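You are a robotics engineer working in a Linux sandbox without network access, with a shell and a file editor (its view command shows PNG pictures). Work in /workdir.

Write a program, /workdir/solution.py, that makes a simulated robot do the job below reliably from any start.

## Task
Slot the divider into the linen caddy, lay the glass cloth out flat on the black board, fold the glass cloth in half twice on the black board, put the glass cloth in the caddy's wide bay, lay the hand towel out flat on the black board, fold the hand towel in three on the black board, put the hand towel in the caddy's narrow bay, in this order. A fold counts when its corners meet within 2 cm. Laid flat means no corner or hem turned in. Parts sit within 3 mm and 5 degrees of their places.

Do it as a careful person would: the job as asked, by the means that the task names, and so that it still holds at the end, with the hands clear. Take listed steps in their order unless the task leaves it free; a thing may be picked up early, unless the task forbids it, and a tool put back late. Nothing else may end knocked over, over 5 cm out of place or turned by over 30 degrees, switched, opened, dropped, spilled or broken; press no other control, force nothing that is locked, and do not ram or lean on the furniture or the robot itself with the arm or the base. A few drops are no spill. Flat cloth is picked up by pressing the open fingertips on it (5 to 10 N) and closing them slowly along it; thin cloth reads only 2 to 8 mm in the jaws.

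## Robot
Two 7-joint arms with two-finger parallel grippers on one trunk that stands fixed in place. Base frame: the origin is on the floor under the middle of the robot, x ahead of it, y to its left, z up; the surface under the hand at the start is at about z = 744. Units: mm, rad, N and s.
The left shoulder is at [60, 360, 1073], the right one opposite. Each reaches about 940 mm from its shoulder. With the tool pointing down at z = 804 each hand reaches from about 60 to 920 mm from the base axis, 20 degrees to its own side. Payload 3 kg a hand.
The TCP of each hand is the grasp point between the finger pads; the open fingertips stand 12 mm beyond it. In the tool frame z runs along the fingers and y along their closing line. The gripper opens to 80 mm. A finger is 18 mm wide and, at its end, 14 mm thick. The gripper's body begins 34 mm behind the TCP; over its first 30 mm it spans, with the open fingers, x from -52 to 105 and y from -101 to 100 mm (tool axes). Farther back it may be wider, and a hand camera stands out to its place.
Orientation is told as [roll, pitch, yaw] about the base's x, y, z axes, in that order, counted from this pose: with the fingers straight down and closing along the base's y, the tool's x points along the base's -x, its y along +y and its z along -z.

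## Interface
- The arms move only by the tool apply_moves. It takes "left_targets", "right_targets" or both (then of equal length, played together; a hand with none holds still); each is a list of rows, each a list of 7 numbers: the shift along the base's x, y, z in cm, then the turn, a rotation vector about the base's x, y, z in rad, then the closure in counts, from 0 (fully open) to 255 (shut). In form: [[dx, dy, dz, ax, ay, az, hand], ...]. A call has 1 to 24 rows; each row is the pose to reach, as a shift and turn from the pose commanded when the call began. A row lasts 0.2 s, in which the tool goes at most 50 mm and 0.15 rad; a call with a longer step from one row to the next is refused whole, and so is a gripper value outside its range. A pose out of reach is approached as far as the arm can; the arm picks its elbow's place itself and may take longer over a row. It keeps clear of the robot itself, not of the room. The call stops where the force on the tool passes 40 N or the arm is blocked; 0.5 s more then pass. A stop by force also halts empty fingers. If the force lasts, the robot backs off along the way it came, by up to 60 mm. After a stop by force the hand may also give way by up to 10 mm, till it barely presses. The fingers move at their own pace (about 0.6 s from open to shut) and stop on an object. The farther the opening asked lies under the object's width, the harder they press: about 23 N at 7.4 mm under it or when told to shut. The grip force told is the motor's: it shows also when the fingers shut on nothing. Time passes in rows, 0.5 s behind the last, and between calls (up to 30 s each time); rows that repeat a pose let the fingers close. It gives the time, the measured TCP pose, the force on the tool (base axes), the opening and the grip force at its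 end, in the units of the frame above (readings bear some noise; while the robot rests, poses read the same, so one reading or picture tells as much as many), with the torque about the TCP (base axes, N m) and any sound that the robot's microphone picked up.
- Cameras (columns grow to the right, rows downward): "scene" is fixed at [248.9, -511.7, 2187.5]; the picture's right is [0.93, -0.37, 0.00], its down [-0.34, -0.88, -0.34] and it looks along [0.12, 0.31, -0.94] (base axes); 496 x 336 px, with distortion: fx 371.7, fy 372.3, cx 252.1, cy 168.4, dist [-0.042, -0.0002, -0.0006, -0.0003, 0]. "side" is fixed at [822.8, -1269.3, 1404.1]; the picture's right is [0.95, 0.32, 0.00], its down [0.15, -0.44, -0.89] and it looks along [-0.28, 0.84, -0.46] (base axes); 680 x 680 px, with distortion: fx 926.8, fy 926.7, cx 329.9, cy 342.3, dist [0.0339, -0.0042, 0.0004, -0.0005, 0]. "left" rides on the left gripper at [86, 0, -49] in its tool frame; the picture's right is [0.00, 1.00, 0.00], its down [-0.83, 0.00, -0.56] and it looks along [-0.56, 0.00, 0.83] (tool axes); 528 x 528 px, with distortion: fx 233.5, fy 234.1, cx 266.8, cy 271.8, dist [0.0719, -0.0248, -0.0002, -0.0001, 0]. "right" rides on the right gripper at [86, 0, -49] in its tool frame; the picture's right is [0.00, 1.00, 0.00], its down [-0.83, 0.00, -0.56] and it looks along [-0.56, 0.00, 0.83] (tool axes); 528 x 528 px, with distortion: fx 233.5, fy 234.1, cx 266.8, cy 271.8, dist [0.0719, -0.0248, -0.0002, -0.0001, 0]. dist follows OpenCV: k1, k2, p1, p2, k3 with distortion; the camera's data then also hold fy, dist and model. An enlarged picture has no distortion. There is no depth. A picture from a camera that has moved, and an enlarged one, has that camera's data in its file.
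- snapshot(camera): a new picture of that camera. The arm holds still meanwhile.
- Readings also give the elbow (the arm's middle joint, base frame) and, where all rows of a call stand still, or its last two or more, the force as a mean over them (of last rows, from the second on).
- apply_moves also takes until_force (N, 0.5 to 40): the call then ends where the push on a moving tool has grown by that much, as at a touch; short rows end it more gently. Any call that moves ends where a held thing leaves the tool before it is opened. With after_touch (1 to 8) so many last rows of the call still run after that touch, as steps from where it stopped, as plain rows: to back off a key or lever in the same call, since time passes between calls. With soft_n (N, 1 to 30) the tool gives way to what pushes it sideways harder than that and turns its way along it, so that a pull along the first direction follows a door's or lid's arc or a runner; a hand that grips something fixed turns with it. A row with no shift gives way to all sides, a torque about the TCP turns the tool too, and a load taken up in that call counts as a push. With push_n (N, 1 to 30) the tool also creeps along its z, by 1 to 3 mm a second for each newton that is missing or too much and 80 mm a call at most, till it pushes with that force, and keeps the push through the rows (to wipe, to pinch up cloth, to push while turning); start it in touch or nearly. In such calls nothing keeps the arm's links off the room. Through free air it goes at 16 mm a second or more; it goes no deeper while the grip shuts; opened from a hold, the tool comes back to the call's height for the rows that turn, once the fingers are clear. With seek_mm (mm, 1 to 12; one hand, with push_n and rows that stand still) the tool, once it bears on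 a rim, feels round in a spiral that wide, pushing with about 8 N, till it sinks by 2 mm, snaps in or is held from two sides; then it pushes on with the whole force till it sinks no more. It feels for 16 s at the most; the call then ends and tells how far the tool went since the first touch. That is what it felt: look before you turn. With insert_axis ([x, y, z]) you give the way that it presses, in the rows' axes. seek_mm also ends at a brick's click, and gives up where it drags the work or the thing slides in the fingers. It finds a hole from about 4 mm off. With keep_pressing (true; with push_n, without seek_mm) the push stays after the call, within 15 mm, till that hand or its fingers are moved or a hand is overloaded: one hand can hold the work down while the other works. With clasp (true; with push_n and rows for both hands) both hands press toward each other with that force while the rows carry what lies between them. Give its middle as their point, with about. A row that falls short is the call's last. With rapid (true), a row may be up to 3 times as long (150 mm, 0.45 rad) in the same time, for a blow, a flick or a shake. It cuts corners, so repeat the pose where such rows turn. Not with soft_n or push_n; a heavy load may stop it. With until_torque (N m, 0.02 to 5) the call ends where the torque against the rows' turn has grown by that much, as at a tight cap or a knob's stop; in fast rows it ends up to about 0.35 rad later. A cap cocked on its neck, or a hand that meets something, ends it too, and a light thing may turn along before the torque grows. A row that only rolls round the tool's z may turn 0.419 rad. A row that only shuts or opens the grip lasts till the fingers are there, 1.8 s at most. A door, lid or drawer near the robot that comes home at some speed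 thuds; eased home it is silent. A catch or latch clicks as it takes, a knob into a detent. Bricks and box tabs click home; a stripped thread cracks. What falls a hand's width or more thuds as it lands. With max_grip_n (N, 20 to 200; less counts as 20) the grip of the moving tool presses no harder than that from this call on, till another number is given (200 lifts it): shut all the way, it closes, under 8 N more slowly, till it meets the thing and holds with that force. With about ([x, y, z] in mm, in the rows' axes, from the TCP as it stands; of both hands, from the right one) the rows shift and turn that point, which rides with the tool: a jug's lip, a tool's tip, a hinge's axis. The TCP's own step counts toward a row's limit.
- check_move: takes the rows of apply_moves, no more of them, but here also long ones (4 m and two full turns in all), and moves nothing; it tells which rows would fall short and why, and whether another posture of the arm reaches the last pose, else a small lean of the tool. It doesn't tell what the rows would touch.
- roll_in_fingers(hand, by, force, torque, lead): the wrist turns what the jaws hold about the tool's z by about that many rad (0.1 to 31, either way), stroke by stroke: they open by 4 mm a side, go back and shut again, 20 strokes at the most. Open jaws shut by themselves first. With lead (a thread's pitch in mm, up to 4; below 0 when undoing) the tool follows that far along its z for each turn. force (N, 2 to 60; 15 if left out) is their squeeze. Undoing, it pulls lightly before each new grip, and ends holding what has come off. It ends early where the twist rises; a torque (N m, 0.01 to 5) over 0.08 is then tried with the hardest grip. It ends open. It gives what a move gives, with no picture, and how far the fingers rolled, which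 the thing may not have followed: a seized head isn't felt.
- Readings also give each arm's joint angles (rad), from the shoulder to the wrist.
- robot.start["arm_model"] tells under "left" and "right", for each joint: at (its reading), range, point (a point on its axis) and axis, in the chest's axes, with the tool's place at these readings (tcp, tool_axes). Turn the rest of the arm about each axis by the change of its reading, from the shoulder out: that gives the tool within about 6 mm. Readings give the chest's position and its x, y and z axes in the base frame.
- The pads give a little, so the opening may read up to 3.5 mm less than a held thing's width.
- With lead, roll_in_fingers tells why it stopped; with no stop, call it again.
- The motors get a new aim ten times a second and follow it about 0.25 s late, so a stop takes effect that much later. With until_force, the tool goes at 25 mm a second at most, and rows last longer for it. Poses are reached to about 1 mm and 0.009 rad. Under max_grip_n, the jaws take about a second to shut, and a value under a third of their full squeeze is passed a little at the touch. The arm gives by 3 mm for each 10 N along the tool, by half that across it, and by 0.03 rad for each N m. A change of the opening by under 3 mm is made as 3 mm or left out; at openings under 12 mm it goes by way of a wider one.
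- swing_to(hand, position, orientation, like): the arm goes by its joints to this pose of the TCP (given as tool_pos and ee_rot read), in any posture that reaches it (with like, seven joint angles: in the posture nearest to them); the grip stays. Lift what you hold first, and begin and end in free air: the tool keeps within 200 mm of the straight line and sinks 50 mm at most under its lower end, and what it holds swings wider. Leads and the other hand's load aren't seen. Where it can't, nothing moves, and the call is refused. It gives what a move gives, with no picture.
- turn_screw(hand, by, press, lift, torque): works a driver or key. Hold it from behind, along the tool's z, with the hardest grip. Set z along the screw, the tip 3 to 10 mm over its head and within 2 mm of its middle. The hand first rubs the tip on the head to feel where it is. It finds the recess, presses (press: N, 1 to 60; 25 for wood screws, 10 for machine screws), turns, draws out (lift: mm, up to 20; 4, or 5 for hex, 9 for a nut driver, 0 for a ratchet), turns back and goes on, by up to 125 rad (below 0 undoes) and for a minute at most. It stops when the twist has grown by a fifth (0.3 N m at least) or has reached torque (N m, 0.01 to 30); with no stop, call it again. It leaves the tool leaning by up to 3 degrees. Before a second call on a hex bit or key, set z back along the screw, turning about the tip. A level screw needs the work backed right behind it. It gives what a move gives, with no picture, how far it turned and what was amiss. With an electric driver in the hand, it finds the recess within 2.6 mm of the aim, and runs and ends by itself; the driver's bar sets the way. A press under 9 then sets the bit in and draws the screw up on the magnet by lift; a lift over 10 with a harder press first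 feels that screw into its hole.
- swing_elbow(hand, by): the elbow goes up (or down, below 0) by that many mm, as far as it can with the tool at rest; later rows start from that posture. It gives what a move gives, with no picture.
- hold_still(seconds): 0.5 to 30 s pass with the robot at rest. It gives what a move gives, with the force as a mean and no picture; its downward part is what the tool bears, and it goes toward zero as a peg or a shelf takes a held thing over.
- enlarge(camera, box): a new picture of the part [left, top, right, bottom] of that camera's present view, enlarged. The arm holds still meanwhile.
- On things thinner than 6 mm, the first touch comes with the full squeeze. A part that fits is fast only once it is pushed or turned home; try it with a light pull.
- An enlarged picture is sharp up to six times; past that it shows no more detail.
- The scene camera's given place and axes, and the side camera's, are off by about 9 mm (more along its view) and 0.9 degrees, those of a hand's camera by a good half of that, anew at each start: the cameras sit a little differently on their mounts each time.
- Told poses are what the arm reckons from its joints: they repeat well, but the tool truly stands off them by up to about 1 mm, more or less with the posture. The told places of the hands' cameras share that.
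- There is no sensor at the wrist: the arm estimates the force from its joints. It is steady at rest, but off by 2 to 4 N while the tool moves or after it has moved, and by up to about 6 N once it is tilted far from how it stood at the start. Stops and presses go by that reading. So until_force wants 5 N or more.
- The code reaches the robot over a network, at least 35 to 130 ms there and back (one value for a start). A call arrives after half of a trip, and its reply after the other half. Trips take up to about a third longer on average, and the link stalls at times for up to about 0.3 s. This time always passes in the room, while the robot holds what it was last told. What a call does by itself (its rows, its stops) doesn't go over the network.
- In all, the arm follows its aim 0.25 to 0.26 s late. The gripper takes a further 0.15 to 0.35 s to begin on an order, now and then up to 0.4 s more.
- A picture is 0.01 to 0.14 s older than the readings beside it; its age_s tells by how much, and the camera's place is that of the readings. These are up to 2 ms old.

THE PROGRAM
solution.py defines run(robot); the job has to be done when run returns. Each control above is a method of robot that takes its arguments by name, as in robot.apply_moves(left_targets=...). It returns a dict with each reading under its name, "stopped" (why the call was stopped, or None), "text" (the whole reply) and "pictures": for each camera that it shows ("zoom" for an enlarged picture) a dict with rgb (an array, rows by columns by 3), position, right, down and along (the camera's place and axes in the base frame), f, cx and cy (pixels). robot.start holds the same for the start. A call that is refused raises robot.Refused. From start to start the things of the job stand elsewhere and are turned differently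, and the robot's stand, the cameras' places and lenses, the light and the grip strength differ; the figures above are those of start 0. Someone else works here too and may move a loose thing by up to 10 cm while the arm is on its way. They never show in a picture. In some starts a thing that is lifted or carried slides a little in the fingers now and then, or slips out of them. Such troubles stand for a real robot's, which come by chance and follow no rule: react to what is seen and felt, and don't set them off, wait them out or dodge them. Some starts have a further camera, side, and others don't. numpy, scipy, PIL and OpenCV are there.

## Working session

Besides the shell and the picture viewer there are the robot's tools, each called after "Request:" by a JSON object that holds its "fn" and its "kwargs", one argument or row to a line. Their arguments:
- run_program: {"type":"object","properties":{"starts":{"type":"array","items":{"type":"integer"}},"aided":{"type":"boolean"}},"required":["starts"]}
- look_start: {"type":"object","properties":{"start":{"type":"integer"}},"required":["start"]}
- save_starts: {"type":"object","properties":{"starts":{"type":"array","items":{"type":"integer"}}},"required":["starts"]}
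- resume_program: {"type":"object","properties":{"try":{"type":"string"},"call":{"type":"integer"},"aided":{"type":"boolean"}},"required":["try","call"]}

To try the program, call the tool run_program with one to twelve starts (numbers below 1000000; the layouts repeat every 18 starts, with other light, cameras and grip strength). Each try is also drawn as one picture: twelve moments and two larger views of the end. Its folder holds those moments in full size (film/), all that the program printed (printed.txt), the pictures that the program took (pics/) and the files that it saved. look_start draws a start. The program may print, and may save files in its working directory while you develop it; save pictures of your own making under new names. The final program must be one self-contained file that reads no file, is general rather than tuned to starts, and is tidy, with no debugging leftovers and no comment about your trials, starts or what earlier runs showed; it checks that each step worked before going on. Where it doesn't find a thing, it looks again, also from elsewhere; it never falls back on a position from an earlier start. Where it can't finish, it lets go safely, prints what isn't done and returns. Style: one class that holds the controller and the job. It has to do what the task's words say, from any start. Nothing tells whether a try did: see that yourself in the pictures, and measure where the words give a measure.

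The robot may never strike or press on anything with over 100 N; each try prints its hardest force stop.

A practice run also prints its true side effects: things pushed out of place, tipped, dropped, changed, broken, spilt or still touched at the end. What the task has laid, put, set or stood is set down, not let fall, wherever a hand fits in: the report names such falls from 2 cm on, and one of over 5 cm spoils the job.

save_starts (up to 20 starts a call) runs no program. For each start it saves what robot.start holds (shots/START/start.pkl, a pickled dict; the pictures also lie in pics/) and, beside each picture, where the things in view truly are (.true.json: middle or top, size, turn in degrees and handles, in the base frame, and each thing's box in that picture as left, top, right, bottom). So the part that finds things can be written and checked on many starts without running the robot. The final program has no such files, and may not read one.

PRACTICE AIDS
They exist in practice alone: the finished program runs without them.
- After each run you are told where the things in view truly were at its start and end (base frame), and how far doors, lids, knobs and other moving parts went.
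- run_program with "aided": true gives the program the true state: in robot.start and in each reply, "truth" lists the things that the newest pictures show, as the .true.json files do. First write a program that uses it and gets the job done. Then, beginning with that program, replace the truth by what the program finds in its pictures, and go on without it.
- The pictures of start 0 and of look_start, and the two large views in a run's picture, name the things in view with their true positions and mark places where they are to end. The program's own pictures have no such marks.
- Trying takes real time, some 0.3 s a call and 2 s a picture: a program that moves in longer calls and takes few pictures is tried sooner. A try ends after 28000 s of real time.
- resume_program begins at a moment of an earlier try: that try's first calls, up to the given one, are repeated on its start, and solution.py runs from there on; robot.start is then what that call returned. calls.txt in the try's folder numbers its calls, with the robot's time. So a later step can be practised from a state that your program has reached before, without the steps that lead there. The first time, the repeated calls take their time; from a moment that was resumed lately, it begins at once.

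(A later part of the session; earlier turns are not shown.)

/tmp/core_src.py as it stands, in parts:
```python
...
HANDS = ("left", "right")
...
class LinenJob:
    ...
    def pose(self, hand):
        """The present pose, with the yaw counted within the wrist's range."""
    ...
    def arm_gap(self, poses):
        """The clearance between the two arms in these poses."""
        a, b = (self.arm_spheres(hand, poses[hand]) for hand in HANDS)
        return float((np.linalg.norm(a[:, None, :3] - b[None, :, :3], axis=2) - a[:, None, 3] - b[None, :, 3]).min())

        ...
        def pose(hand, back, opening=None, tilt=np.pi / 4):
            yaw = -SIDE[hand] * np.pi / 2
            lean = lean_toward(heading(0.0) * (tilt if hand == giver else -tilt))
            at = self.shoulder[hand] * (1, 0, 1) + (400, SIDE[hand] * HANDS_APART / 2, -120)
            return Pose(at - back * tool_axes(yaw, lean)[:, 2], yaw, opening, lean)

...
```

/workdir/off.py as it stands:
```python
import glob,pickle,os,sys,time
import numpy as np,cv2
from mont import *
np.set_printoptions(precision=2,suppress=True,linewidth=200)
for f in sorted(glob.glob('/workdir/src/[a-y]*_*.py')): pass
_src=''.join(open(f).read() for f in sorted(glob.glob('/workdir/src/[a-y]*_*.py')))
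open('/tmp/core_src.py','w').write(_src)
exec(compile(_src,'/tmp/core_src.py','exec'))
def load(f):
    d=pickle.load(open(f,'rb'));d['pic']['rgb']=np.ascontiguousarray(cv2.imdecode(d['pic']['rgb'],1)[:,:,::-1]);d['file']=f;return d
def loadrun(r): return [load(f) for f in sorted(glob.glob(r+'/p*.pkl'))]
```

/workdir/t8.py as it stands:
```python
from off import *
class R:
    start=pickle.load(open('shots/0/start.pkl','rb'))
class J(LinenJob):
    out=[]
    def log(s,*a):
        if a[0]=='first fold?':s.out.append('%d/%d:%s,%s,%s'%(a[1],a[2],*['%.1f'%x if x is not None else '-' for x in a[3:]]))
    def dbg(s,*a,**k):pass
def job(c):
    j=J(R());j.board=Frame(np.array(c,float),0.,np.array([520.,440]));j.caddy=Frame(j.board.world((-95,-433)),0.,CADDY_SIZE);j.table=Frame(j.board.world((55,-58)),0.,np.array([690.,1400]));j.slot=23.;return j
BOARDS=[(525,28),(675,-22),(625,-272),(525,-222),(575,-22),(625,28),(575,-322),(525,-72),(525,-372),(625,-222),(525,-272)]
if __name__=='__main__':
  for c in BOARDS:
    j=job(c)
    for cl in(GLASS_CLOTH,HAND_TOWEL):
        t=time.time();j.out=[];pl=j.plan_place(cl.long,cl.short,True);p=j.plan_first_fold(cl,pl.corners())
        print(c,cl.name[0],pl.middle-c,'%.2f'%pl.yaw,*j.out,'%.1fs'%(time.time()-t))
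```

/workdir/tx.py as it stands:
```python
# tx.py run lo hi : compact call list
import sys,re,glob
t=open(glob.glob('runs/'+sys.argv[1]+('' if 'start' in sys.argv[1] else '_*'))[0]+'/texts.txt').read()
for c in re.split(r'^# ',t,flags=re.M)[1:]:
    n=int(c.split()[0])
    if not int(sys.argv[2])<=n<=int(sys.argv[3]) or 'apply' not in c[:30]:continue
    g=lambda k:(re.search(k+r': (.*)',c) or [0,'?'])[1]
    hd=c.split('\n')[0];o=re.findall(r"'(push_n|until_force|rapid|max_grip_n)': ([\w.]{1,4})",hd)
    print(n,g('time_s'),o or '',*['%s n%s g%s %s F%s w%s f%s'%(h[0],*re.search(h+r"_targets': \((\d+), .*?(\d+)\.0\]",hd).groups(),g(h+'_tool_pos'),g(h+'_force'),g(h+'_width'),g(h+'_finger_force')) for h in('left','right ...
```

View /workdir/view/a.png

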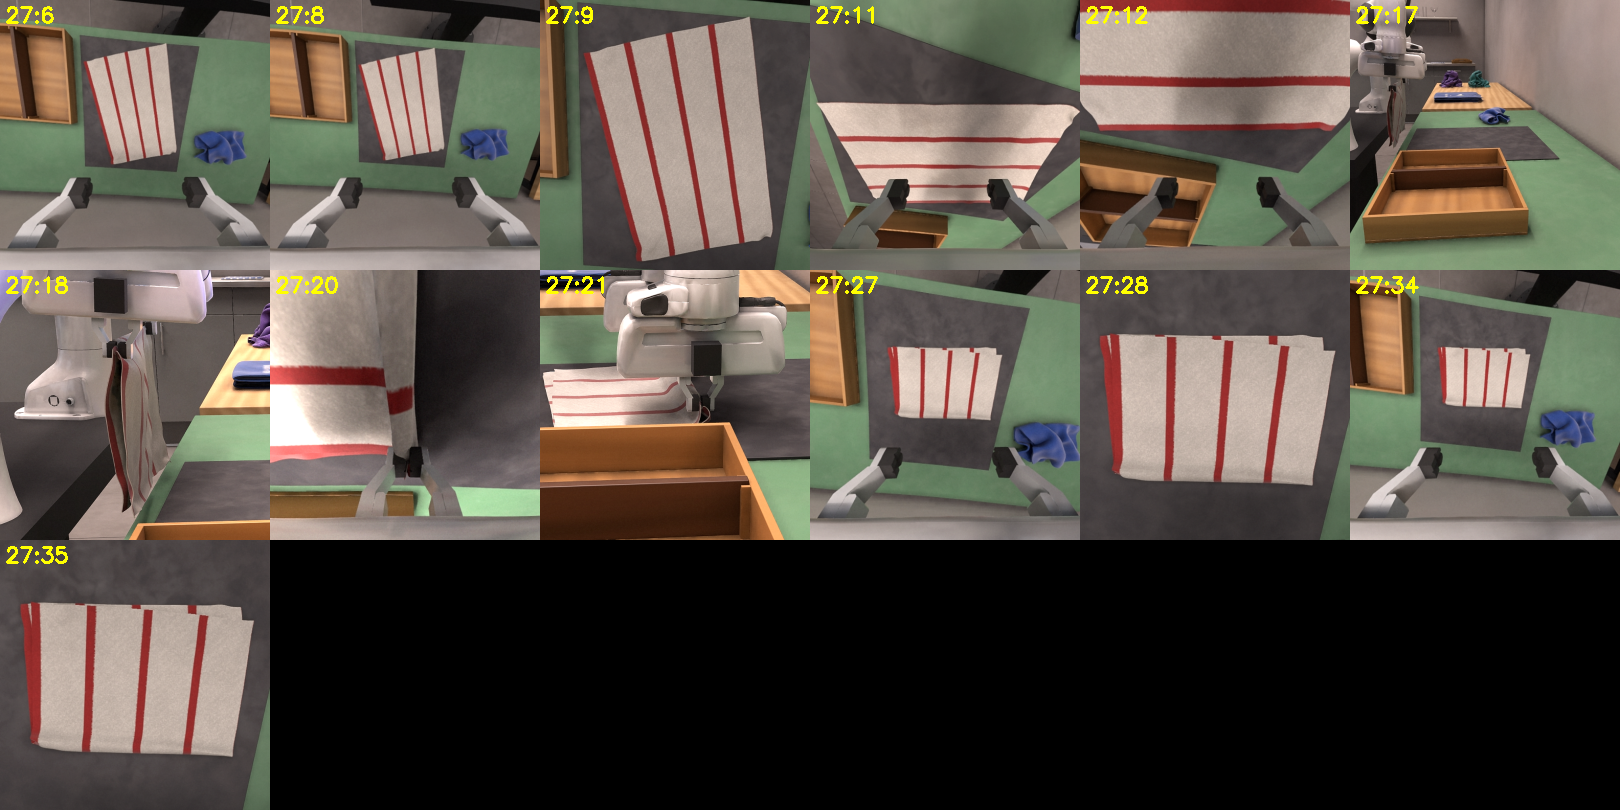

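```bash
cd /workdir && python3 tx.py 048 37 44 | cut -c1-260; grep -A25 '^# 40 ' runs/048_start27/texts.txt | cut -c1-400 | head -30; grep -A12 '^# 16 ' runs/048_start27/texts.txt | cut -c1-300 | head -3
```

```text
37 297.2  l n3 g128 [631.2, -150.3, 767.5] F[-0.2, 0.0, 0.5] w39.9 f0.2 r n3 g83 [628.8, -429.6, 766.5] F[-1.8, -0.6, 2.6] w53.9 f0.1 
38 304.2 [('push_n', '7.0')] l n8 g255 [631.7, -151.8, 758.6] F[-1.2, 0.0, 7.2] w2.4 f41.9 r n8 g255 [629.8, -429.7, 758.9] F[-1.9, -1.0, 6.7] w5.9 f6.8 
39 305.6  l n1 g255 [630.8, -150.7, 786.1] F[-0.5, -2.4, -1.4] w2.4 f41.8 r n1 g255 [628.7, -429.4, 787.4] F[-1.0, 2.2, -0.3] w3.5 f41.6 
40 310.3  l n17 g255 [288.5, -209.9, 1183.4] F[-0.8, -0.7, 0.0] w2.4 f41.4 r n17 g255 [306.6, -485.9, 1184.1] F[-1.3, 0.4, -0.7] w3.5 f42.4 
41 311.2  l n1 g255 [298.4, -208.3, 1173.8] F[-1.6, -0.5, -0.2] w2.4 f41.8 r n1 g255 [316.3, -483.5, 1173.9] F[-2.2, -0.2, 0.2] w3.5 f42.2 
42 314.6  l n12 g255 [298.4, -207.9, 785.1] F[-0.1, -1.5, 0.7] w2.4 f41.7 r n12 g255 [316.2, -483.6, 811.8] F[-1.0, 1.9, -1.9] w3.5 f42.0 
43 316.1  l n1 g64 [298.6, -207.9, 784.7] F[-0.1, 0.1, -0.4] w60.2 f0.1 r n1 g64 [315.9, -484.4, 810.9] F[-1.1, 0.2, -1.0] w59.5 f0.0 
44 317.4  l n3 g64 [310.6, -206.2, 895.2] F[-1.5, 0.7, -0.8] w60.2 f0.0 r n3 g64 [328.1, -483.2, 921.3] F[-1.7, 0.3, -1.4] w59.5 f0.1 
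# 40 apply_moves {'left_targets': (17, [-40.15, -6.94, 39.79, 0.0, -0.01, 0.15, 255.0]), 'right_targets': (17, [-35.88, -6.2, 39.66, 0.0, 0.0, 0.15, 255.0])} 
 time_s: 310.3
left_tool_pos: [288.5, -209.9, 1183.4]
left_ee_rot: [-0.005, 0.002, -1.381]
left_force: [-0.8, -0.7, 0.0]
left_ft_torque: [-0.19, 0.05, -0.06]
left_width: 2.4
left_finger_force: 41.4
left_joint angles: [0.309, 0.288, 1.021, 1.559, -0.241, 1.435, -0.033]
left_elbow: [162.9, 252.9, 1364.1]
left hand out of reach, approached as far as the arm can: row 16 (row 16: the arm would meet the other arm; short by 19.0 mm and 0.0 rad)
right_tool_pos: [306.6, -485.9, 1184.1]
right_ee_rot: [0.002, 0.0, -1.063]
right_force: [-1.3, 0.4, -0.7]
right_ft_torque: [0.19, 0.01, 0.01]
right_width: 3.5
right_finger_force: 42.4
right_joint angles: [0.178, -1.025, -0.407, 2.525, -0.346, 1.599, 1.009]
right_elbow: [-161.1, -433.1, 1302.0]
left joints allow a turn about the tool's z of: [4.014, -2.094]
right joints allow a turn about the tool's z of: [1.92, -5.411]
chest position: [0.3, 0.1, 1073.2]
chest axes: [[1.0, 0.0, -0.0003], [0.0, 1.0, 0.0], [0.0003, 0.0, 1.0]]
stops so far: 1, the hardest at 40 N
T glass cloth [[273.0, -541.0, 1014.0], [282.0, -242.0, 959.0], [259.0, -224.0, 987.0], [259.0, -510.0, 1026.0]]
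T hand towel [[715.0, 52.0, 743.0], [744.0, -43.0, 765.0], [772.0, 33.0, 761.0], [710.0, 181.0, 746.0]]
# 16 apply_moves {'left_targets': (13, [-24.5, 1.54, 18.59, -0.0, -0.0, -0.23, 255.0]), 'right_targets': (13, [-30.36, 0.43, 18.47, 0.02, 0.08, -0.23, 255.0])} 
 time_s: 273.0
left_tool_pos: [281.9, -182.4, 971.2]
```

```bash
cd /workdir && cat > t16.py <<'EOF'
from t8 import *
import re,json
j=job((575,-322));near=[]
for f in sorted(glob.glob('runs/0[0-9][0-9]*/texts.txt')):
    for blk in re.split(r'^# ',open(f).read(),flags=re.M)[1:]:
        st={}
        for k in('tool_pos','ee_rot','elbow'):
            for h in HANDS:
                m=re.search(h+'_'+k+r': (\[.*\])',blk)
                if m: st[h+'_'+k]=json.loads(m.group(1))
        if len(st)<6: continue
        j.state=st;P={h:j.pose(h) for h in HANDS};d=np.linalg.norm((P['left'].at-j.shoulder['right'])[:2])
        m=re.search(r'(\w+) hand out of reach.*?\((row.*?meet.*?)\)',blk)
        if m and f>'runs/009' or d<300: print(f[5:16],blk.split()[0],m.group(1)+' '+m.group(2)[:70] if m else 'ok',P['left'].at.astype(int),'%.1f'%P['left'].yaw,P['right'].at.astype(int),'%.1f'%P['right'].yaw,'gap %.0f d %.0f'%(j.arm_gap(P),d))
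EOF
python3 t16.py | sed 's/the arm would meet//; s/ and 0.* rad//' | tail -50
```

```text
023_start27 55 ok [ 302 -242  869] -1.3 [ 356 -525  873] 1.8 gap 39 d 270
023_start27 59 ok [ 316 -237  827] -1.3 [ 363 -521  828] 1.8 gap 54 d 284
023_start27 60 ok [ 316 -237  762] -1.3 [ 363 -523  763] 1.8 gap 56 d 284
023_start27 61 ok [ 316 -237  758] -1.3 [ 363 -523  759] 1.8 gap 57 d 284
023_start27 62 ok [ 314 -239  761] -1.3 [ 363 -523  759] 1.8 gap 57 d 282
023_start27 63 ok [ 323 -234  782] -1.3 [ 371 -522  783] 1.8 gap 57 d 292
023_start27 66 ok [ 316 -237  765] -1.3 [ 363 -523  763] 1.8 gap 56 d 284
023_start27 67 ok [ 314 -238  765] -1.3 [ 363 -523  763] 1.8 gap 56 d 283
023_start27 68 ok [ 304 -239  872] -1.3 [ 351 -526  872] 1.8 gap 50 d 272
023_start27 72 ok [ 313 -239  828] -1.3 [ 346 -528  829] 1.8 gap 49 d 280
023_start27 73 ok [ 316 -239  761] -1.3 [ 347 -524  763] 1.8 gap 49 d 283
023_start27 74 ok [ 317 -240  757] -1.3 [ 348 -524  758] 1.8 gap 50 d 283
023_start27 75 ok [ 317 -242  758] -1.3 [ 348 -525  758] 1.8 gap 50 d 283
023_start27 76 ok [ 325 -240  782] -1.3 [ 358 -523  783] 1.8 gap 50 d 291
023_start27 79 ok [ 317 -242  762] -1.3 [ 349 -524  762] 1.8 gap 49 d 283
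023_start27 80 ok [ 317 -241  761] -1.3 [ 349 -524  762] 1.8 gap 50 d 283
023_start27 81 ok [ 306 -243  871] -1.3 [ 337 -526  871] 1.8 gap 43 d 272
023_start27 85 ok [ 314 -240  827] -1.3 [ 331 -524  828] 1.8 gap 58 d 281
023_start27 86 ok [ 314 -241  761] -1.3 [ 331 -521  762] 1.8 gap 57 d 281
023_start27 87 ok [ 314 -241  757] -1.3 [ 332 -521  758] 1.8 gap 57 d 281
023_start27 88 ok [ 312 -242  757] -1.4 [ 332 -521  758] 1.8 gap 57 d 279
023_start27 89 ok [ 322 -239  781] -1.3 [ 339 -519  783] 1.8 gap 58 d 289
023_start27 92 ok [ 314 -240  760] -1.3 [ 332 -521  762] 1.8 gap 57 d 282
023_start27 93 ok [ 315 -240  760] -1.3 [ 332 -521  762] 1.8 gap 57 d 282
023_start27 94 ok [ 303 -243  870] -1.3 [ 320 -524  871] 1.8 gap 51 d 270
024_start27 6 ok [ 324 -235  829] -1.3 [ 401 -515  829] -1.3 gap 49 d 292
024_start27 7 ok [ 324 -235  761] -1.3 [ 401 -515  762] -1.3 gap 54 d 292
024_start27 8 ok [ 325 -235  757] -1.3 [ 402 -516  758] -1.3 gap 55 d 293
024_start27 9 ok [ 323 -234  785] -1.3 [ 401 -515  787] -1.3 gap 52 d 292
024_start27 10 ok [ 228 -211 1199] -1.4 [ 272 -500 1199] -1.4 gap 50 d 225
024_start27 31 ok [ 231 -229 1198] -1.4 [ 268 -482 1198] -1.8 gap 28 d 216
024_start27 51 ok [ 228 -211 1198] -1.5 [ 271 -498 1198] -1.5 gap 49 d 225
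024_start27 71 ok [ 227 -214 1199] -1.3 [ 271 -498 1199] -1.3 gap 46 d 222
024_start27 91 ok [ 228 -212 1199] -1.5 [ 270 -499 1199] -1.5 gap 49 d 224
024_start27 111 ok [ 228 -213 1199] -1.3 [ 270 -497 1198] -1.4 gap 47 d 223
024_start27 131 ok [ 228 -212 1198] -1.5 [ 271 -498 1199] -1.5 gap 49 d 224
027_start27 6 ok [ 325 -235  828] -1.3 [ 404 -514  829] 1.8 gap 37 d 294
027_start27 7 ok [ 325 -235  762] -1.3 [ 403 -513  763] 1.8 gap 41 d 293
027_start27 8 ok [ 326 -236  757] -1.3 [ 404 -514  759] 1.8 gap 43 d 293
029_start27 6 ok [ 324 -235  828] -1.3 [ 403 -515  829] 1.8 gap 37 d 293
029_start27 7 ok [ 325 -235  762] -1.3 [ 402 -513  763] 1.8 gap 41 d 293
029_start27 8 ok [ 325 -235  757] -1.3 [ 403 -514  759] 1.8 gap 44 d 294
048_start27 16 ok [ 281 -182  971] -1.5 [ 294 -446  970] -1.5 gap 69 d 284
048_start27 40 left row 16:  the other arm; short by 19.0 mm [ 288 -209 1183] -1.4 [ 306 -485 1184] -1.1 gap 66 d 273
048_start27 41 ok [ 298 -208 1173] -1.4 [ 316 -483 1173] -1.1 gap 67 d 283
048_start27 42 right row 12:  the robot's body; short by 26.0 mm and 0.01 [ 298 -207  785] -1.4 [ 316 -483  811] -1.1 gap 70 d 283
048_start27 43 ok [ 298 -207  784] -1.4 [ 315 -484  810] -1.1 gap 71 d 283
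048_start27 44 ok [ 310 -206  895] -1.4 [ 328 -483  921] -1.1 gap 72 d 294
048_start27 45 ok [ 310 -206  895] -1.4 [ 327 -481  921] -1.1 gap 71 d 294
048_start27 46 ok [ 310 -206 1004] -1.4 [ 328 -482 1030] -1.1 gap 71 d 294
```

```bash
cd /workdir && ls && wc src/*.py && cat src/a_head.py src/c_motion.py src/e_pinch.py
```

```text
__pycache__
calls.py
cs.py
ctx.py
e1.py
e2.py
exp
fd.py
l.sh
lg.sh
lib.py
mk.sh
mont.py
off.py
ov.py
pics
pk.py
pl.py
pv.py
runs
sd.py
shots
show.py
solution.py
src
src_b29
src_b43
src_b47
src_v1
st.py
start0
sub.py
t1.py
t10.py
t11.py
t12.py
t13.py
t14.py
t15.py
t16.py
t2.py
t3.py
t4.py
t5.py
t6.py
t7.py
t8.py
t9.py
ta.py
tx.py
v.sh
view
   149    943   6171 src/a_head.py
   310   1831  14386 src/b1_view.py
   152   1049   8696 src/b2_cloth.py
   253   1626  13712 src/c_motion.py
   132    842   7879 src/d_look.py
   159    968   9462 src/d_z_divider.py
    71    254   4385 src/dev.py
   124    798   7109 src/e_pinch.py
   271   2181  17804 src/f_spread.py
    82    647   5427 src/g_fold.py
   104    772   6777 src/h_stow.py
    45    164   1941 src/i_job.py
     4      3     45 src/z_run.py
  1856  12078 103794 total
"""Fit a linen caddy's divider, then spread, fold and stow a glass cloth and a hand towel.

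Lengths are in mm, angles in rad, places in the robot's base frame.
"""
from collections import namedtuple
from itertools import combinations, product

import cv2
import numpy as np
from scipy import ndimage
from scipy.optimize import least_squares
from scipy.spatial.transform import Rotation

STEPS = ("slot the divider into the caddy", "lay the glass cloth out flat", "fold the glass cloth in half twice",
         "put the glass cloth in the wide bay", "lay the hand towel out flat", "fold the hand towel in three",
         "put the hand towel in the narrow bay")

HANDS = ("left", "right")
SIDE = {"left": 1.0, "right": -1.0}
OTHER = {"left": "right", "right": "left"}
TOOL_DOWN = np.diag([-1.0, 1.0, -1.0])
UP = np.array([0.0, 0.0, 1.0])

# The arm.
UPPER_ARM, FOREARM, WRIST_OFFSET, HAND_LENGTH = 326.6, 392.8, 88.0, 207.0
WRIST_FAR, WRIST_NEAR, WRIST_OUT = 709.0, 205.0, 145.0
YAW_RANGE = (-3.45, 1.9)                # of the left tool against its arm; mirrored on the right
FINGERTIP = 12.0                        # beyond the TCP
GIVE = 0.3                              # mm for each N along the tool
CAMERA_MOUNT = np.array([86.0, 0.0, -48.0])
FINGER_ROW, PALM_ROW = 0.22, 0.68       # a hand's own parts show below these slopes in its picture
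HAND_SPHERES = np.array([[0, 0, -250, 50], [0, 0, -200, 50], [0, 0, -150, 48], [0, 0, -110, 50], [0, 0, -65, 36],
                         [42, -42, -130, 32], [-38, 0, -95, 24], [0, 40, -65, 36], [0, -40, -65, 36],
                         [0, 76, -65, 34], [0, -76, -65, 34], [88, 0, -55, 28], [0, 18, -5, 18], [0, -18, -5, 18]], float)
UNDERSIDE = np.array([[x, y, -34.0] for x in (-52, -10, 34) for y in np.linspace(-101, 101, 15)]
                     + [[x, y, -34.0] for x in (66, 86, 105) for y in (-22, 0, 22)])    # of gripper and camera

# The workplace.
BOARD_Z, TABLE_Z = 744.0, 740.0
RIM_Z, CADDY_FLOOR_Z, CADDY_WALL = 795.0, 746.0, 8.0
CADDY_SIZE = np.array([306.0, 374.0])
SLOT_OFFSET = 23.0                      # from the caddy's middle
DIVIDER_SIZE, DIVIDER_HEIGHT = np.array([288.0, 12.0]), 52.0

# Handling.
TRAVEL_Z = 890.0
ARM_GAP = 22.0                          # kept between the arms
HEM_INSET = 12.0                        # a corner is pinched so far along its hem
CREASE_INSET = 25.0                     # and the line of a fold so far from its ends
HEM_LIP = 29.0                          # the strip along a pinched hem that stands upright in the fingers
HEM_FOOT = 16.0                         # how far that strip stands out under the fingertips
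RIDGE = 60.0                            # so much of a folded cloth's end is pinched up to carry it
PINCH_PUSH = 7.0                        # N
HANDS_APART = 135.0                     # along a divider that one hand passes to the other
DIVIDER_BITE = 13.0                     # the TCP under the divider's top

# A cloth: its sides, how thick one layer is, how much of a hem the fingers take, and its layers once folded.
Cloth = namedtuple("Cloth", "name long short layer bite layers")
GLASS_CLOTH = Cloth("glass cloth", 427.0, 309.0, 2.0, 26.0, 4)
HAND_TOWEL = Cloth("hand towel", 354.0, 244.0, 3.7, 27.0, 3)

# A tool pose: TCP, turn about the vertical, opening, and lean (a rotation vector; None: as reach needs).
Pose = namedtuple("Pose", "at yaw opening lean", defaults=(None, None, None))

# A tip of a cloth's outline: its place, the ways along its two edges, the angle between these, how much
# it looks like a corner that lies open, and how often it has been tried.
Tip = namedtuple("Tip", "at edges angle square misses", defaults=(0.0,))

# A planned hang: how awkward it is, the tips that are taken (none for a fold), the nips and their poses,
# the stages up and down, and the place.
Hang = namedtuple("Hang", "cost tips nips poses up down place")

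# A planned carry of a folded cloth: how awkward it is, the packet with its first side toward the end that is
# held, the nip and its pose, the stages that lift it, and the direction and yaw with which it is laid down.
Carry = namedtuple("Carry", "cost packet nips poses up way yaw")


class Trouble(Exception):
    """A step did not work."""


def unit(v):
    v = np.asarray(v, float)
    return v / max(np.linalg.norm(v), 1e-9)


def heading(angle):
    return np.array([np.cos(angle), np.sin(angle)])


def angle_of(v):
    return float(np.arctan2(v[1], v[0]))


def normal_of(v):
    return np.array([-v[1], v[0]])


def wrap(angle, period=2 * np.pi):
    return (angle + period / 2) % period - period / 2


def count_near(places, xy):
    return sum(np.linalg.norm(place - xy) < 60 for place in places)


def loft(cloth, layers):
    """How high so many layers of a cloth lie when nothing presses them."""
    return (1.8 * layers - 0.6) * cloth.layer


def at_height(xy, z):
    return np.array([xy[0], xy[1], z], float)


def turn(vector):
    return cv2.Rodrigues(np.asarray(vector, float))[0]


def turn_between(first, second):
    return Rotation.from_matrix(second @ first.T).as_rotvec()


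def tool_axes(yaw, lean):
    return turn(lean) @ turn(yaw * UP) @ TOOL_DOWN


def lean_toward(way):
    """The lean that points the fingers toward a level direction, by as many rad as that is long."""
    return at_height(-normal_of(way), 0.0)


def fingertips(pose):
    return pose.at + FINGERTIP * tool_axes(pose.yaw, pose.lean)[:, 2]


class Nip(namedtuple("Nip", "at closing opening dip cost astride", defaults=(0.0, 0.0, False))):
    """A way to pinch cloth: where, along what line and from what opening the fingers close, by what angle the
    finger behind dips under the one ahead, how much less it is liked than the best way, and whether both
    fingers stand beside the cloth."""

    @staticmethod
    def at_edge(at, inward, bite, thickness, gap=14.0):
        """One finger on the cloth and one beside it, which turns the edge up between them."""
        return Nip(at + (bite - gap) / 2 * inward, inward, bite + gap, (thickness - 1.2) / (bite + gap + 14))

    def fingers(self):
        return self.at + np.outer((1, -1), self.closing) * (self.opening / 2 + 7)


class LinenJob:
    """The controller and the job."""

    def __init__(self, robot):
        self.robot = robot
        self.state = robot.start
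        chest = np.array(robot.start["chest position"])
        self.shoulder = {h: chest + robot.start["arm_model"][h]["point"][0] for h in HANDS}
        self.opening = {h: 80.0 for h in HANDS}
        self.sunk = {h: 0.0 for h in HANDS}
        self.mount = {h: np.zeros(6) for h in HANDS}
        self.tint = {}
        self.table = self.board = self.caddy = self.slot = self.heap = None

    # ------------------------------------------------------------------ arm geometry

    def tcp(self, hand):
        return np.array(self.state[hand + "_tool_pos"], float)

    def axes(self, hand):
        return Rotation.from_euler("xyz", self.state[hand + "_ee_rot"]).as_matrix() @ TOOL_DOWN

    def width(self, hand):
        return float(self.state[hand + "_width"])

    def force(self, hand):
        return np.array(self.state[hand + "_force"], float)

    def bearing(self, hand, at):
        return angle_of(np.asarray(at)[:2] - self.shoulder[hand][:2])

    def pose(self, hand):
        """The present pose, with the yaw counted within the wrist's range."""
        at, axes = self.tcp(hand), self.axes(hand)
        cross = np.cross(-UP, axes[:, 2])
        lean = unit(cross) * np.arctan2(np.linalg.norm(cross), -axes[2, 2])
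        yaw = angle_of((turn(-lean) @ axes @ TOOL_DOWN)[:, 0])
        middle = self.bearing(hand, at) + SIDE[hand] * np.mean(YAW_RANGE)
        return Pose(at, middle + wrap(yaw - middle), self.opening[hand], lean)

    def yaws(self, hand, at, yaw, period=np.pi):
        """Those of the equivalent yaws that the wrist can take at a place."""
        bearing = self.bearing(hand, at)
        options = bearing + wrap(yaw - bearing, period) + period * np.arange(-2, 3)
        return [y for y in options if YAW_RANGE[0] <= SIDE[hand] * (y - bearing) <= YAW_RANGE[1]]

    def needed_lean(self, hand, at):
        """The least outward lean of the fingers with which a place is reached; None if there is none."""
        offset = np.asarray(at) - self.shoulder[hand]
        tilt = np.linspace(-0.7, 1.3, 401)
        out = np.hypot(*offset[:2]) - HAND_LENGTH * np.sin(tilt) - WRIST_OFFSET * np.cos(tilt)
        up = offset[2] + HAND_LENGTH * np.cos(tilt) - WRIST_OFFSET * np.sin(tilt)
        span = np.hypot(out, up)
        fits = tilt[(span <= WRIST_FAR) & (span >= WRIST_NEAR) & (out >= WRIST_OUT)]
        return float(fits[np.argmin(np.abs(fits))]) if len(fits) else None

    def lean_for(self, hand, at):
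        tilt = self.needed_lean(hand, at)
        if tilt is None:
            raise Trouble("a place is out of the %s hand's reach" % hand)
        return lean_toward(heading(self.bearing(hand, at)) * tilt)

    def wrist(self, hand, at, along):
        """Where the wrist is, from the shoulder, with the TCP at a place and the fingers along a direction."""
        offset = at - HAND_LENGTH * along - self.shoulder[hand]
        return offset - WRIST_OFFSET * unit(offset - (offset @ along) * along)

    def reaches(self, hand, pose):
        wrist = self.wrist(hand, pose.at, tool_axes(pose.yaw, pose.lean)[:, 2])
        twist = SIDE[hand] * (pose.yaw - self.bearing(hand, pose.at))
        return (WRIST_NEAR <= np.linalg.norm(wrist) <= WRIST_FAR and np.hypot(*wrist[:2]) >= WRIST_OUT
                and YAW_RANGE[0] <= twist <= YAW_RANGE[1])

    def clears(self, pose):
        """Whether gripper and camera keep off the table and the caddy in a pose."""
        under = pose.at + UNDERSIDE @ tool_axes(pose.yaw, pose.lean).T
        return bool(np.all(under[:, 2] > np.where(self.caddy.outside(under) < 6, RIM_Z + 1.5, BOARD_Z + 9)))

    def fitted(self, hand, point, yaw, lean, axis):
        """The pose with the fingertips at a point that leans about an axis no further than it must; or None."""
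        for tilt in np.outer(np.arange(33) * 0.04, (1, -1)).ravel()[1:]:
            leaning = lean + tilt * axis
            pose = Pose(point - FINGERTIP * tool_axes(yaw, leaning)[:, 2], yaw, None, leaning)
            if self.reaches(hand, pose) and self.clears(pose):
                return pose
        return None

    def stance(self, points, yaws, dips=None, lean=0.0):
        """Poses that bring the fingertips of one hand or both to points; None if there are none.

        Hands that come close lean apart. With dips, a hand leans by these along its closing line and by no more.
        """
        for splay in np.arange(5) * 0.08:
            poses = {}
            for hand, point in points.items():
                wish = lean + lean_toward(splay * unit(points.get(OTHER[hand], point) - point))
                axis = lean_toward(heading(yaws[hand] if dips else self.bearing(hand, point)))
                poses[hand] = self.fitted(hand, point, yaws[hand], (wish @ axis) * axis + dips[hand] if dips else wish, axis)
                if poses[hand] is None:
                    return None
            if len(poses) == 1 or self.arm_gap(poses) > ARM_GAP:
                return poses
        return None

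    def arm_spheres(self, hand, pose):
        """Spheres (x, y, z, radius) that cover forearm, wrist, gripper and camera in a pose."""
        lean = self.lean_for(hand, pose.at) if pose.lean is None else pose.lean
        axes, shoulder = tool_axes(pose.yaw, lean), self.shoulder[hand]
        wrist = self.wrist(hand, pose.at, axes[:, 2])
        span, ahead = np.linalg.norm(wrist), unit(wrist)
        foot = (UPPER_ARM ** 2 - FOREARM ** 2 + span ** 2) / (2 * span)
        elbow = foot * ahead + np.sqrt(max(UPPER_ARM ** 2 - foot ** 2, 0)) * unit(UP - ahead[2] * ahead)
        plate = at_height(unit(normal_of(ahead)), 0.0)
        links = [[*(shoulder + wrist + t * (elbow - wrist) + aside * plate), radius]
                 for t, aside, radius in ((0, 0, 58), (0, 80, 50), (0.17, 75, 48), (0.35, 55, 48), (0.45, 0, 60),
                                          (0.63, 0, 65), (0.8, 0, 80), (1, 0, 100))]
        return np.vstack([links, np.c_[pose.at + HAND_SPHERES[:, :3] @ axes.T, HAND_SPHERES[:, 3]]])

    def arm_gap(self, poses):
        """The clearance between the two arms in these poses."""
        a, b = (self.arm_spheres(hand, poses[hand]) for hand in HANDS)
        return float((np.linalg.norm(a[:, None, :3] - b[None, :, :3], axis=2) - a[:, None, 3] - b[None, :, 3]).min())

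    # ------------------------------------------------------------------ moving

    def apply(self, rows, **options):
        """Play rows of (TCP, tool axes, opening) for one hand or both."""
        for hand, poses in rows.items():
            axes = self.axes(hand)
            origin = self.tcp(hand) + self.sunk[hand] * axes[:, 2]
            options[hand + "_targets"] = [
                [*((at - origin) / 10).tolist(), *turn_between(axes, aim).tolist(), int(round(255 * (1 - gap / 80)))]
                for at, aim, gap in poses]
        self.state = self.robot.apply_moves(**options)
        for hand, poses in rows.items():
            self.opening[hand] = poses[-1][2]
            self.sunk[hand] = 0.0 if self.state["stopped"] else GIVE * options.get("push_n", 0.0)
        return self.state["stopped"]

    def leg(self, hand, start, end, count):
        """Rows that lead from one pose to the next."""
        rest = start.lean - self.lean_for(hand, start.at) if end.lean is None else None
        rows = []
        for t in np.arange(count + 1) / count:
            at = start.at + t * (end.at - start.at)
            if end.lean is None:
                lean = self.lean_for(hand, at) + (1 - t) * rest
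            else:
                lean = start.lean + t * (end.lean - start.lean)
            rows.append((at, tool_axes(start.yaw + t * (end.yaw - start.yaw), lean), end.opening))
        return rows, end._replace(lean=lean)

    def move(self, stages, pace=44.0, **options):
        """Lead hands through stages of {hand: pose}, at so many mm a row. Returns why it stopped, if it did."""
        rapid = pace > 46
        turn_pace = 0.36 if rapid else 0.135
        now = {hand: self.pose(hand) for hand in stages[0]}
        rows = {hand: [] for hand in now}
        for stage in stages:
            goals = {hand: Pose(now[hand].at if goal.at is None else np.asarray(goal.at, float),
                                now[hand].yaw if goal.yaw is None else goal.yaw,
                                now[hand].opening if goal.opening is None else goal.opening, goal.lean)
                     for hand, goal in stage.items()}
            count = max(1, *(int(np.ceil(np.linalg.norm(goals[h].at - now[h].at) / pace)) for h in now))
            while True:
                legs = {hand: self.leg(hand, now[hand], goals[hand], count) for hand in now}
                widest = max(np.linalg.norm(turn_between(a[1], b[1]))
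                             for part, _ in legs.values() for a, b in zip(part, part[1:]))
                if widest <= turn_pace:
                    break
                count = max(count + 1, int(count * widest / turn_pace))
            for hand, (part, now[hand]) in legs.items():
                rows[hand] += part[1:]
        if rapid:
            options["rapid"] = True
        for first in range(0, len(rows[next(iter(now))]), 24):
            part = {hand: rows[hand][first:first + 24] for hand in now}
            stopped = self.apply(part, **options)
            if stopped:
                return stopped
            if any(np.linalg.norm(self.tcp(hand) - part[hand][-1][0]) > 12 for hand in now):
                return "fell short"
        return None

    def go(self, stages, pace=44.0):
        """A move that has to arrive."""
        stopped = self.move(stages, pace)
        if stopped:
            raise Trouble("a move ended early: %s" % stopped)

    def grip(self, hands, openings, **options):
        """Work the fingers where the hands stand."""
        return self.apply({hand: [(self.tcp(hand) + self.sunk[hand] * self.axes(hand)[:, 2], self.axes(hand), gap)
                                  for gap in openings] for hand in hands}, **options)

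    def rest_pose(self, hand):
        at = at_height(self.shoulder[hand][:2] + 400 * heading(0.75 * SIDE[hand]), 1080)
        return Pose(at, 0.0, 80.0, np.zeros(3))

    def camera_pose(self, hand, eye, yaw, tilt):
        """The pose that puts a hand's camera at a place, the fingers tilted back under it by an angle."""
        lean = lean_toward(-heading(yaw) * tilt)
        return Pose(eye - tool_axes(yaw, lean) @ CAMERA_MOUNT, yaw, 80.0, lean)

    def route_gap(self, stages):
        """The least clearance between the arms on the way through pairs of poses."""
        return min(self.arm_gap({h: Pose(*(p + t * (q - p) for p, q in zip(a[h], b[h]))) for h in HANDS})
                   for a, b in zip(stages, stages[1:]) for t in np.linspace(0, 1, 10))

    def travel(self, goals):
        """Take empty hands to poses by way of free air; a hand without one is parked. Returns why it stopped, if it did."""
        def shifted(poses, apart):
            across = at_height(unit((poses["left"].at - poses["right"].at)[:2]), 0.0)
            moved = {}
            for hand, pose in poses.items():
                pose = pose._replace(at=at_height(pose.at, max(pose.at[2], TRAVEL_Z)))
                aside = pose._replace(at=pose.at + SIDE[hand] * apart * across)
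                moved[hand] = aside if self.reaches(hand, aside) else pose
            return moved

        def parked(hand, pose):
            rest = self.rest_pose(hand)
            return rest._replace(yaw=self.bearing(hand, rest.at) + pose.yaw - self.bearing(hand, pose.at))

        goals = {hand: goals.get(hand) or self.rest_pose(hand) for hand in HANDS}
        now = {hand: self.pose(hand) for hand in HANDS}
        first, last, out, back = shifted(now, 0), shifted(goals, 0), shifted(now, 90), shifted(goals, 90)
        detours = [[], [back], [out], [out, back]] + [[{**first, h: back[h]}, back] for h in HANDS]
        detours.append([out] + [{h: parked(h, poses[h]) for h in HANDS} for poses in (now, goals)] + [back])
        wanted = min(50, self.arm_gap(first) - 3, self.arm_gap(last) - 3)
        detour = next((d for d in detours if self.route_gap([first, *d, last]) > wanted), detours[-1])
        stages = [first] * int(min(p.at[2] for p in now.values()) < TRAVEL_Z - 30) + detour + [last]
        stages += [goals] * int(min(p.at[2] for p in goals.values()) < TRAVEL_Z)
        return self.move(stages, 100.0)

    def untwist(self):
        """Bring back up an elbow that has swung aside, as the clearance between the arms counts on that."""
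        for hand in HANDS:
            pose, angles = self.pose(hand), self.state[hand + "_joint angles"]
            ahead = unit(self.wrist(hand, pose.at, self.axes(hand)[:, 2])[:2])
            elbow = self.state[hand + "_elbow"] - self.shoulder[hand]
            if abs(elbow[:2] @ normal_of(ahead)) > 110 or abs(angles[2]) > 1.0:
                base = -SIDE[hand] * angle_of(ahead)
                like = [base, np.arctan2(elbow[:2] @ ahead, elbow[2]) - 0.255, 0.0, angles[3], 0.0, angles[5],
                        base + SIDE[hand] * pose.yaw]
                self.log("untwist", hand, elbow[:2] @ normal_of(ahead), angles)
                try:
                    self.state = self.robot.swing_to(hand=hand, position=pose.at.tolist(), like=[float(a) for a in like],
                                                     orientation=list(self.state[hand + "_ee_rot"]))
                except self.robot.Refused:
                    continue
                self.log("untwisted", self.state[hand + "_joint angles"])

    # ------------------------------------------------------------------ pinching cloth

    def surface(self, nip):
        """The height of what lies under the higher of the two fingers."""
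        return self.level(nip.fingers(), 9.0)

    def nips(self, cloth, outline, tip, toward=None):
        """The ways to pinch a tip of the cloth; toward is where the other hand will hold it."""
        inward = unit(tip.edges[0] + tip.edges[1])
        nips = []
        if tip.square > 0.4:
            for along, across in (tip.edges, tip.edges[::-1]):
                nips.append(Nip.at_edge(tip.at + HEM_INSET * along, across, cloth.bite, cloth.layer)._replace(cost=tip.misses))
        for skew in (0.0, 0.4, -0.4, 0.8, -0.8):
            closing = heading(angle_of(inward) + np.pi / 2 + skew)
            cost = 0.5 * abs(skew) + 1.3 * (tip.square > 0.4)
            for depth in (32.0, 24.0):
                low, high = outline.span(tip.at + depth * inward, closing)
                if high - low < 68:
                    at = tip.at + depth * inward + (low + high) / 2 * closing
                    nips.append(Nip(at, closing, min(high - low + 24, 80.0), 0.0, cost + 0.5 * tip.misses, True))
                    break
            if high - low > 50:
                nips.append(Nip(tip.at + 36 * inward, closing, 54.0, 0.0, cost + 0.3))
        for nip in nips:
            crowded = self.heap is not None and self.heap.outside(nip.fingers()).min() < 8
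            yield nip._replace(cost=nip.cost + 2.0 * crowded + (0.0 if toward is None else 0.9 * abs(nip.closing @ toward) ** 2))

    def pinch_stances(self, nips, thickness):
        """Every set of poses in which the hands can make these nips, each with how awkward it is."""
        points = {h: at_height(nip.at, self.surface(nip) + thickness) for h, nip in nips.items()}
        dips = {h: lean_toward(nip.dip * nip.closing) for h, nip in nips.items()}
        for yaws in product(*(self.yaws(h, nip.at, angle_of(nip.closing) - np.pi / 2) for h, nip in nips.items())):
            poses = self.stance(points, dict(zip(nips, yaws)), dips)
            if poses:
                yield sum(nips[h].cost + 2 * np.linalg.norm(poses[h].lean - dips[h]) for h in nips), poses

    def holds(self, hand):
        return self.opening[hand] == 0 and self.width(hand) > 0.45

    @staticmethod
    def over(nips, poses, height):
        """The poses with the open fingertips a height over their nips."""
        return {h: p._replace(at=p.at + (height + 9 * np.linalg.norm(p.lean)) * UP, opening=nips[h].opening)
                for h, p in poses.items()}

    def press(self, nips, poses, slack, then=()):
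        """Press the open fingertips down, from slack mm over the poses on; then go through some openings."""
        self.move([self.over(nips, poses, slack + 12), self.over(nips, poses, slack)], 30.0)
        self.apply({h: [(self.tcp(h), self.axes(h), gap) for gap in [nips[h].opening] * int(3 + slack / 3) + list(then)]
                    for h in poses}, push_n=PINCH_PUSH)

    def pinch(self, nips, poses, slack, lift):
        """Press the open fingertips down, close them along the cloth and lift.

        Returns whether every hand holds; if not, all have let go again.
        """
        if any(nip.astride for nip in nips.values()):
            self.press(nips, poses, slack)
            self.apply({h: [(self.tcp(h) + (0.4 if nip.astride else -self.sunk[h]) * UP, self.axes(h), gap)
                            for gap in (nip.opening, 0.0, 0.0)] for h, nip in nips.items()})
        else:
            self.press(nips, poses, slack, [0.0, 0.0])
        if max(map(self.width, poses)) > 25:
            self.grip(poses, [0.0])
        self.log("pinched", [(h, nips[h].dip > 0, fingertips(self.pose(h))[2] - self.surface(nips[h]), self.width(h), self.state[h + "_finger_force"], self.force(h)[2]) for h in poses])
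        self.move([self.shifted(poses, lift)])
        self.log("lifted", [self.width(h) for h in poses])
        if all(map(self.holds, poses)):
            return True
        if any(map(self.holds, poses)):
            self.move([{h: self.pose(h)._replace(at=poses[h].at + at_height(-8 * nips[h].closing * (nips[h].dip > 0), 6))
                        for h in poses}])
        self.let_go(poses)
        return False

    def shifted(self, hands, shift):
        """The stage in which hands have moved on by a shift without turning."""
        return {h: self.pose(h)._replace(at=self.tcp(h) + shift) for h in hands}

    def let_go(self, hands, away=(0.0, 0.0), opening=60.0):
        """Open the fingers and draw them off the cloth; a leaning hand rises as they part."""
        rise = max(abs(self.axes(h)[2, 1]) for h in hands) * opening / 2
        if rise > 3:
            self.grip(hands, [max(map(self.width, hands)) + 14])
            self.move([self.shifted(hands, at_height(0.5 * np.asarray(away), rise))])
        self.grip(hands, [opening])
        self.move([self.shifted(hands, at_height(away, height)) for height in (28, 110)])

    def lay_hem(self, hands, way, stroke=33.0):
        """Let go of a hem that stands upright on its foot under the hands, and tip it over forward."""
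        def stages(*steps):
            return [self.stance({h: fingertips(pose) + at_height(ahead * way, up) for h, pose in start.items()},
                                {h: pose.yaw for h, pose in start.items()}) or self.shifted(hands, 0.0) for ahead, up in steps]

        start = {h: self.pose(h) for h in hands}
        self.move(stages((12, -4)), 12.0)
        self.dbg("tilted")
        self.grip(hands, [max(map(self.width, hands)) + 16])
        self.dbg("opened")
        self.move(stages((stroke, -0.38 * stroke)), 12.0)
        self.dbg("stroked")
        self.move([self.shifted(hands, height * UP) for height in (28, 110)])

    def slide(self, start, goal, thickness):
        """Press on folded cloth and slide it from one footprint to another."""
        swing, options = wrap(goal.yaw - start.yaw), []
        for hand, closing in product(HANDS, start.axes):
            nips = {hand: Nip(start.middle, closing, 70.0)}
            for cost, poses in self.pinch_stances(nips, thickness):
                end = self.stance({hand: at_height(goal.middle, fingertips(poses[hand])[2])}, {hand: poses[hand].yaw + swing},
                                  {hand: np.zeros(3)})
                if end:
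                    options.append((cost + 2 * np.linalg.norm(end[hand].lean) + 0.05 * abs(end[hand].yaw), hand, nips, poses, end))
        if not options:
            raise Trouble("the cloth lies out of reach")
        _, hand, nips, poses, end = min(options, key=lambda option: option[0])
        if not self.travel(self.over(nips, poses, 70)):
            self.press(nips, poses, 7.0)
            sunk = (poses[hand].at - self.tcp(hand))[2] + self.sunk[hand]
            self.move([{hand: end[hand]._replace(at=end[hand].at - sunk * UP)}], 20.0, push_n=PINCH_PUSH - 1)
            self.log("slid", fingertips(self.pose(hand)), self.force(hand))
            self.move([self.shifted([hand], 100 * UP)])
```

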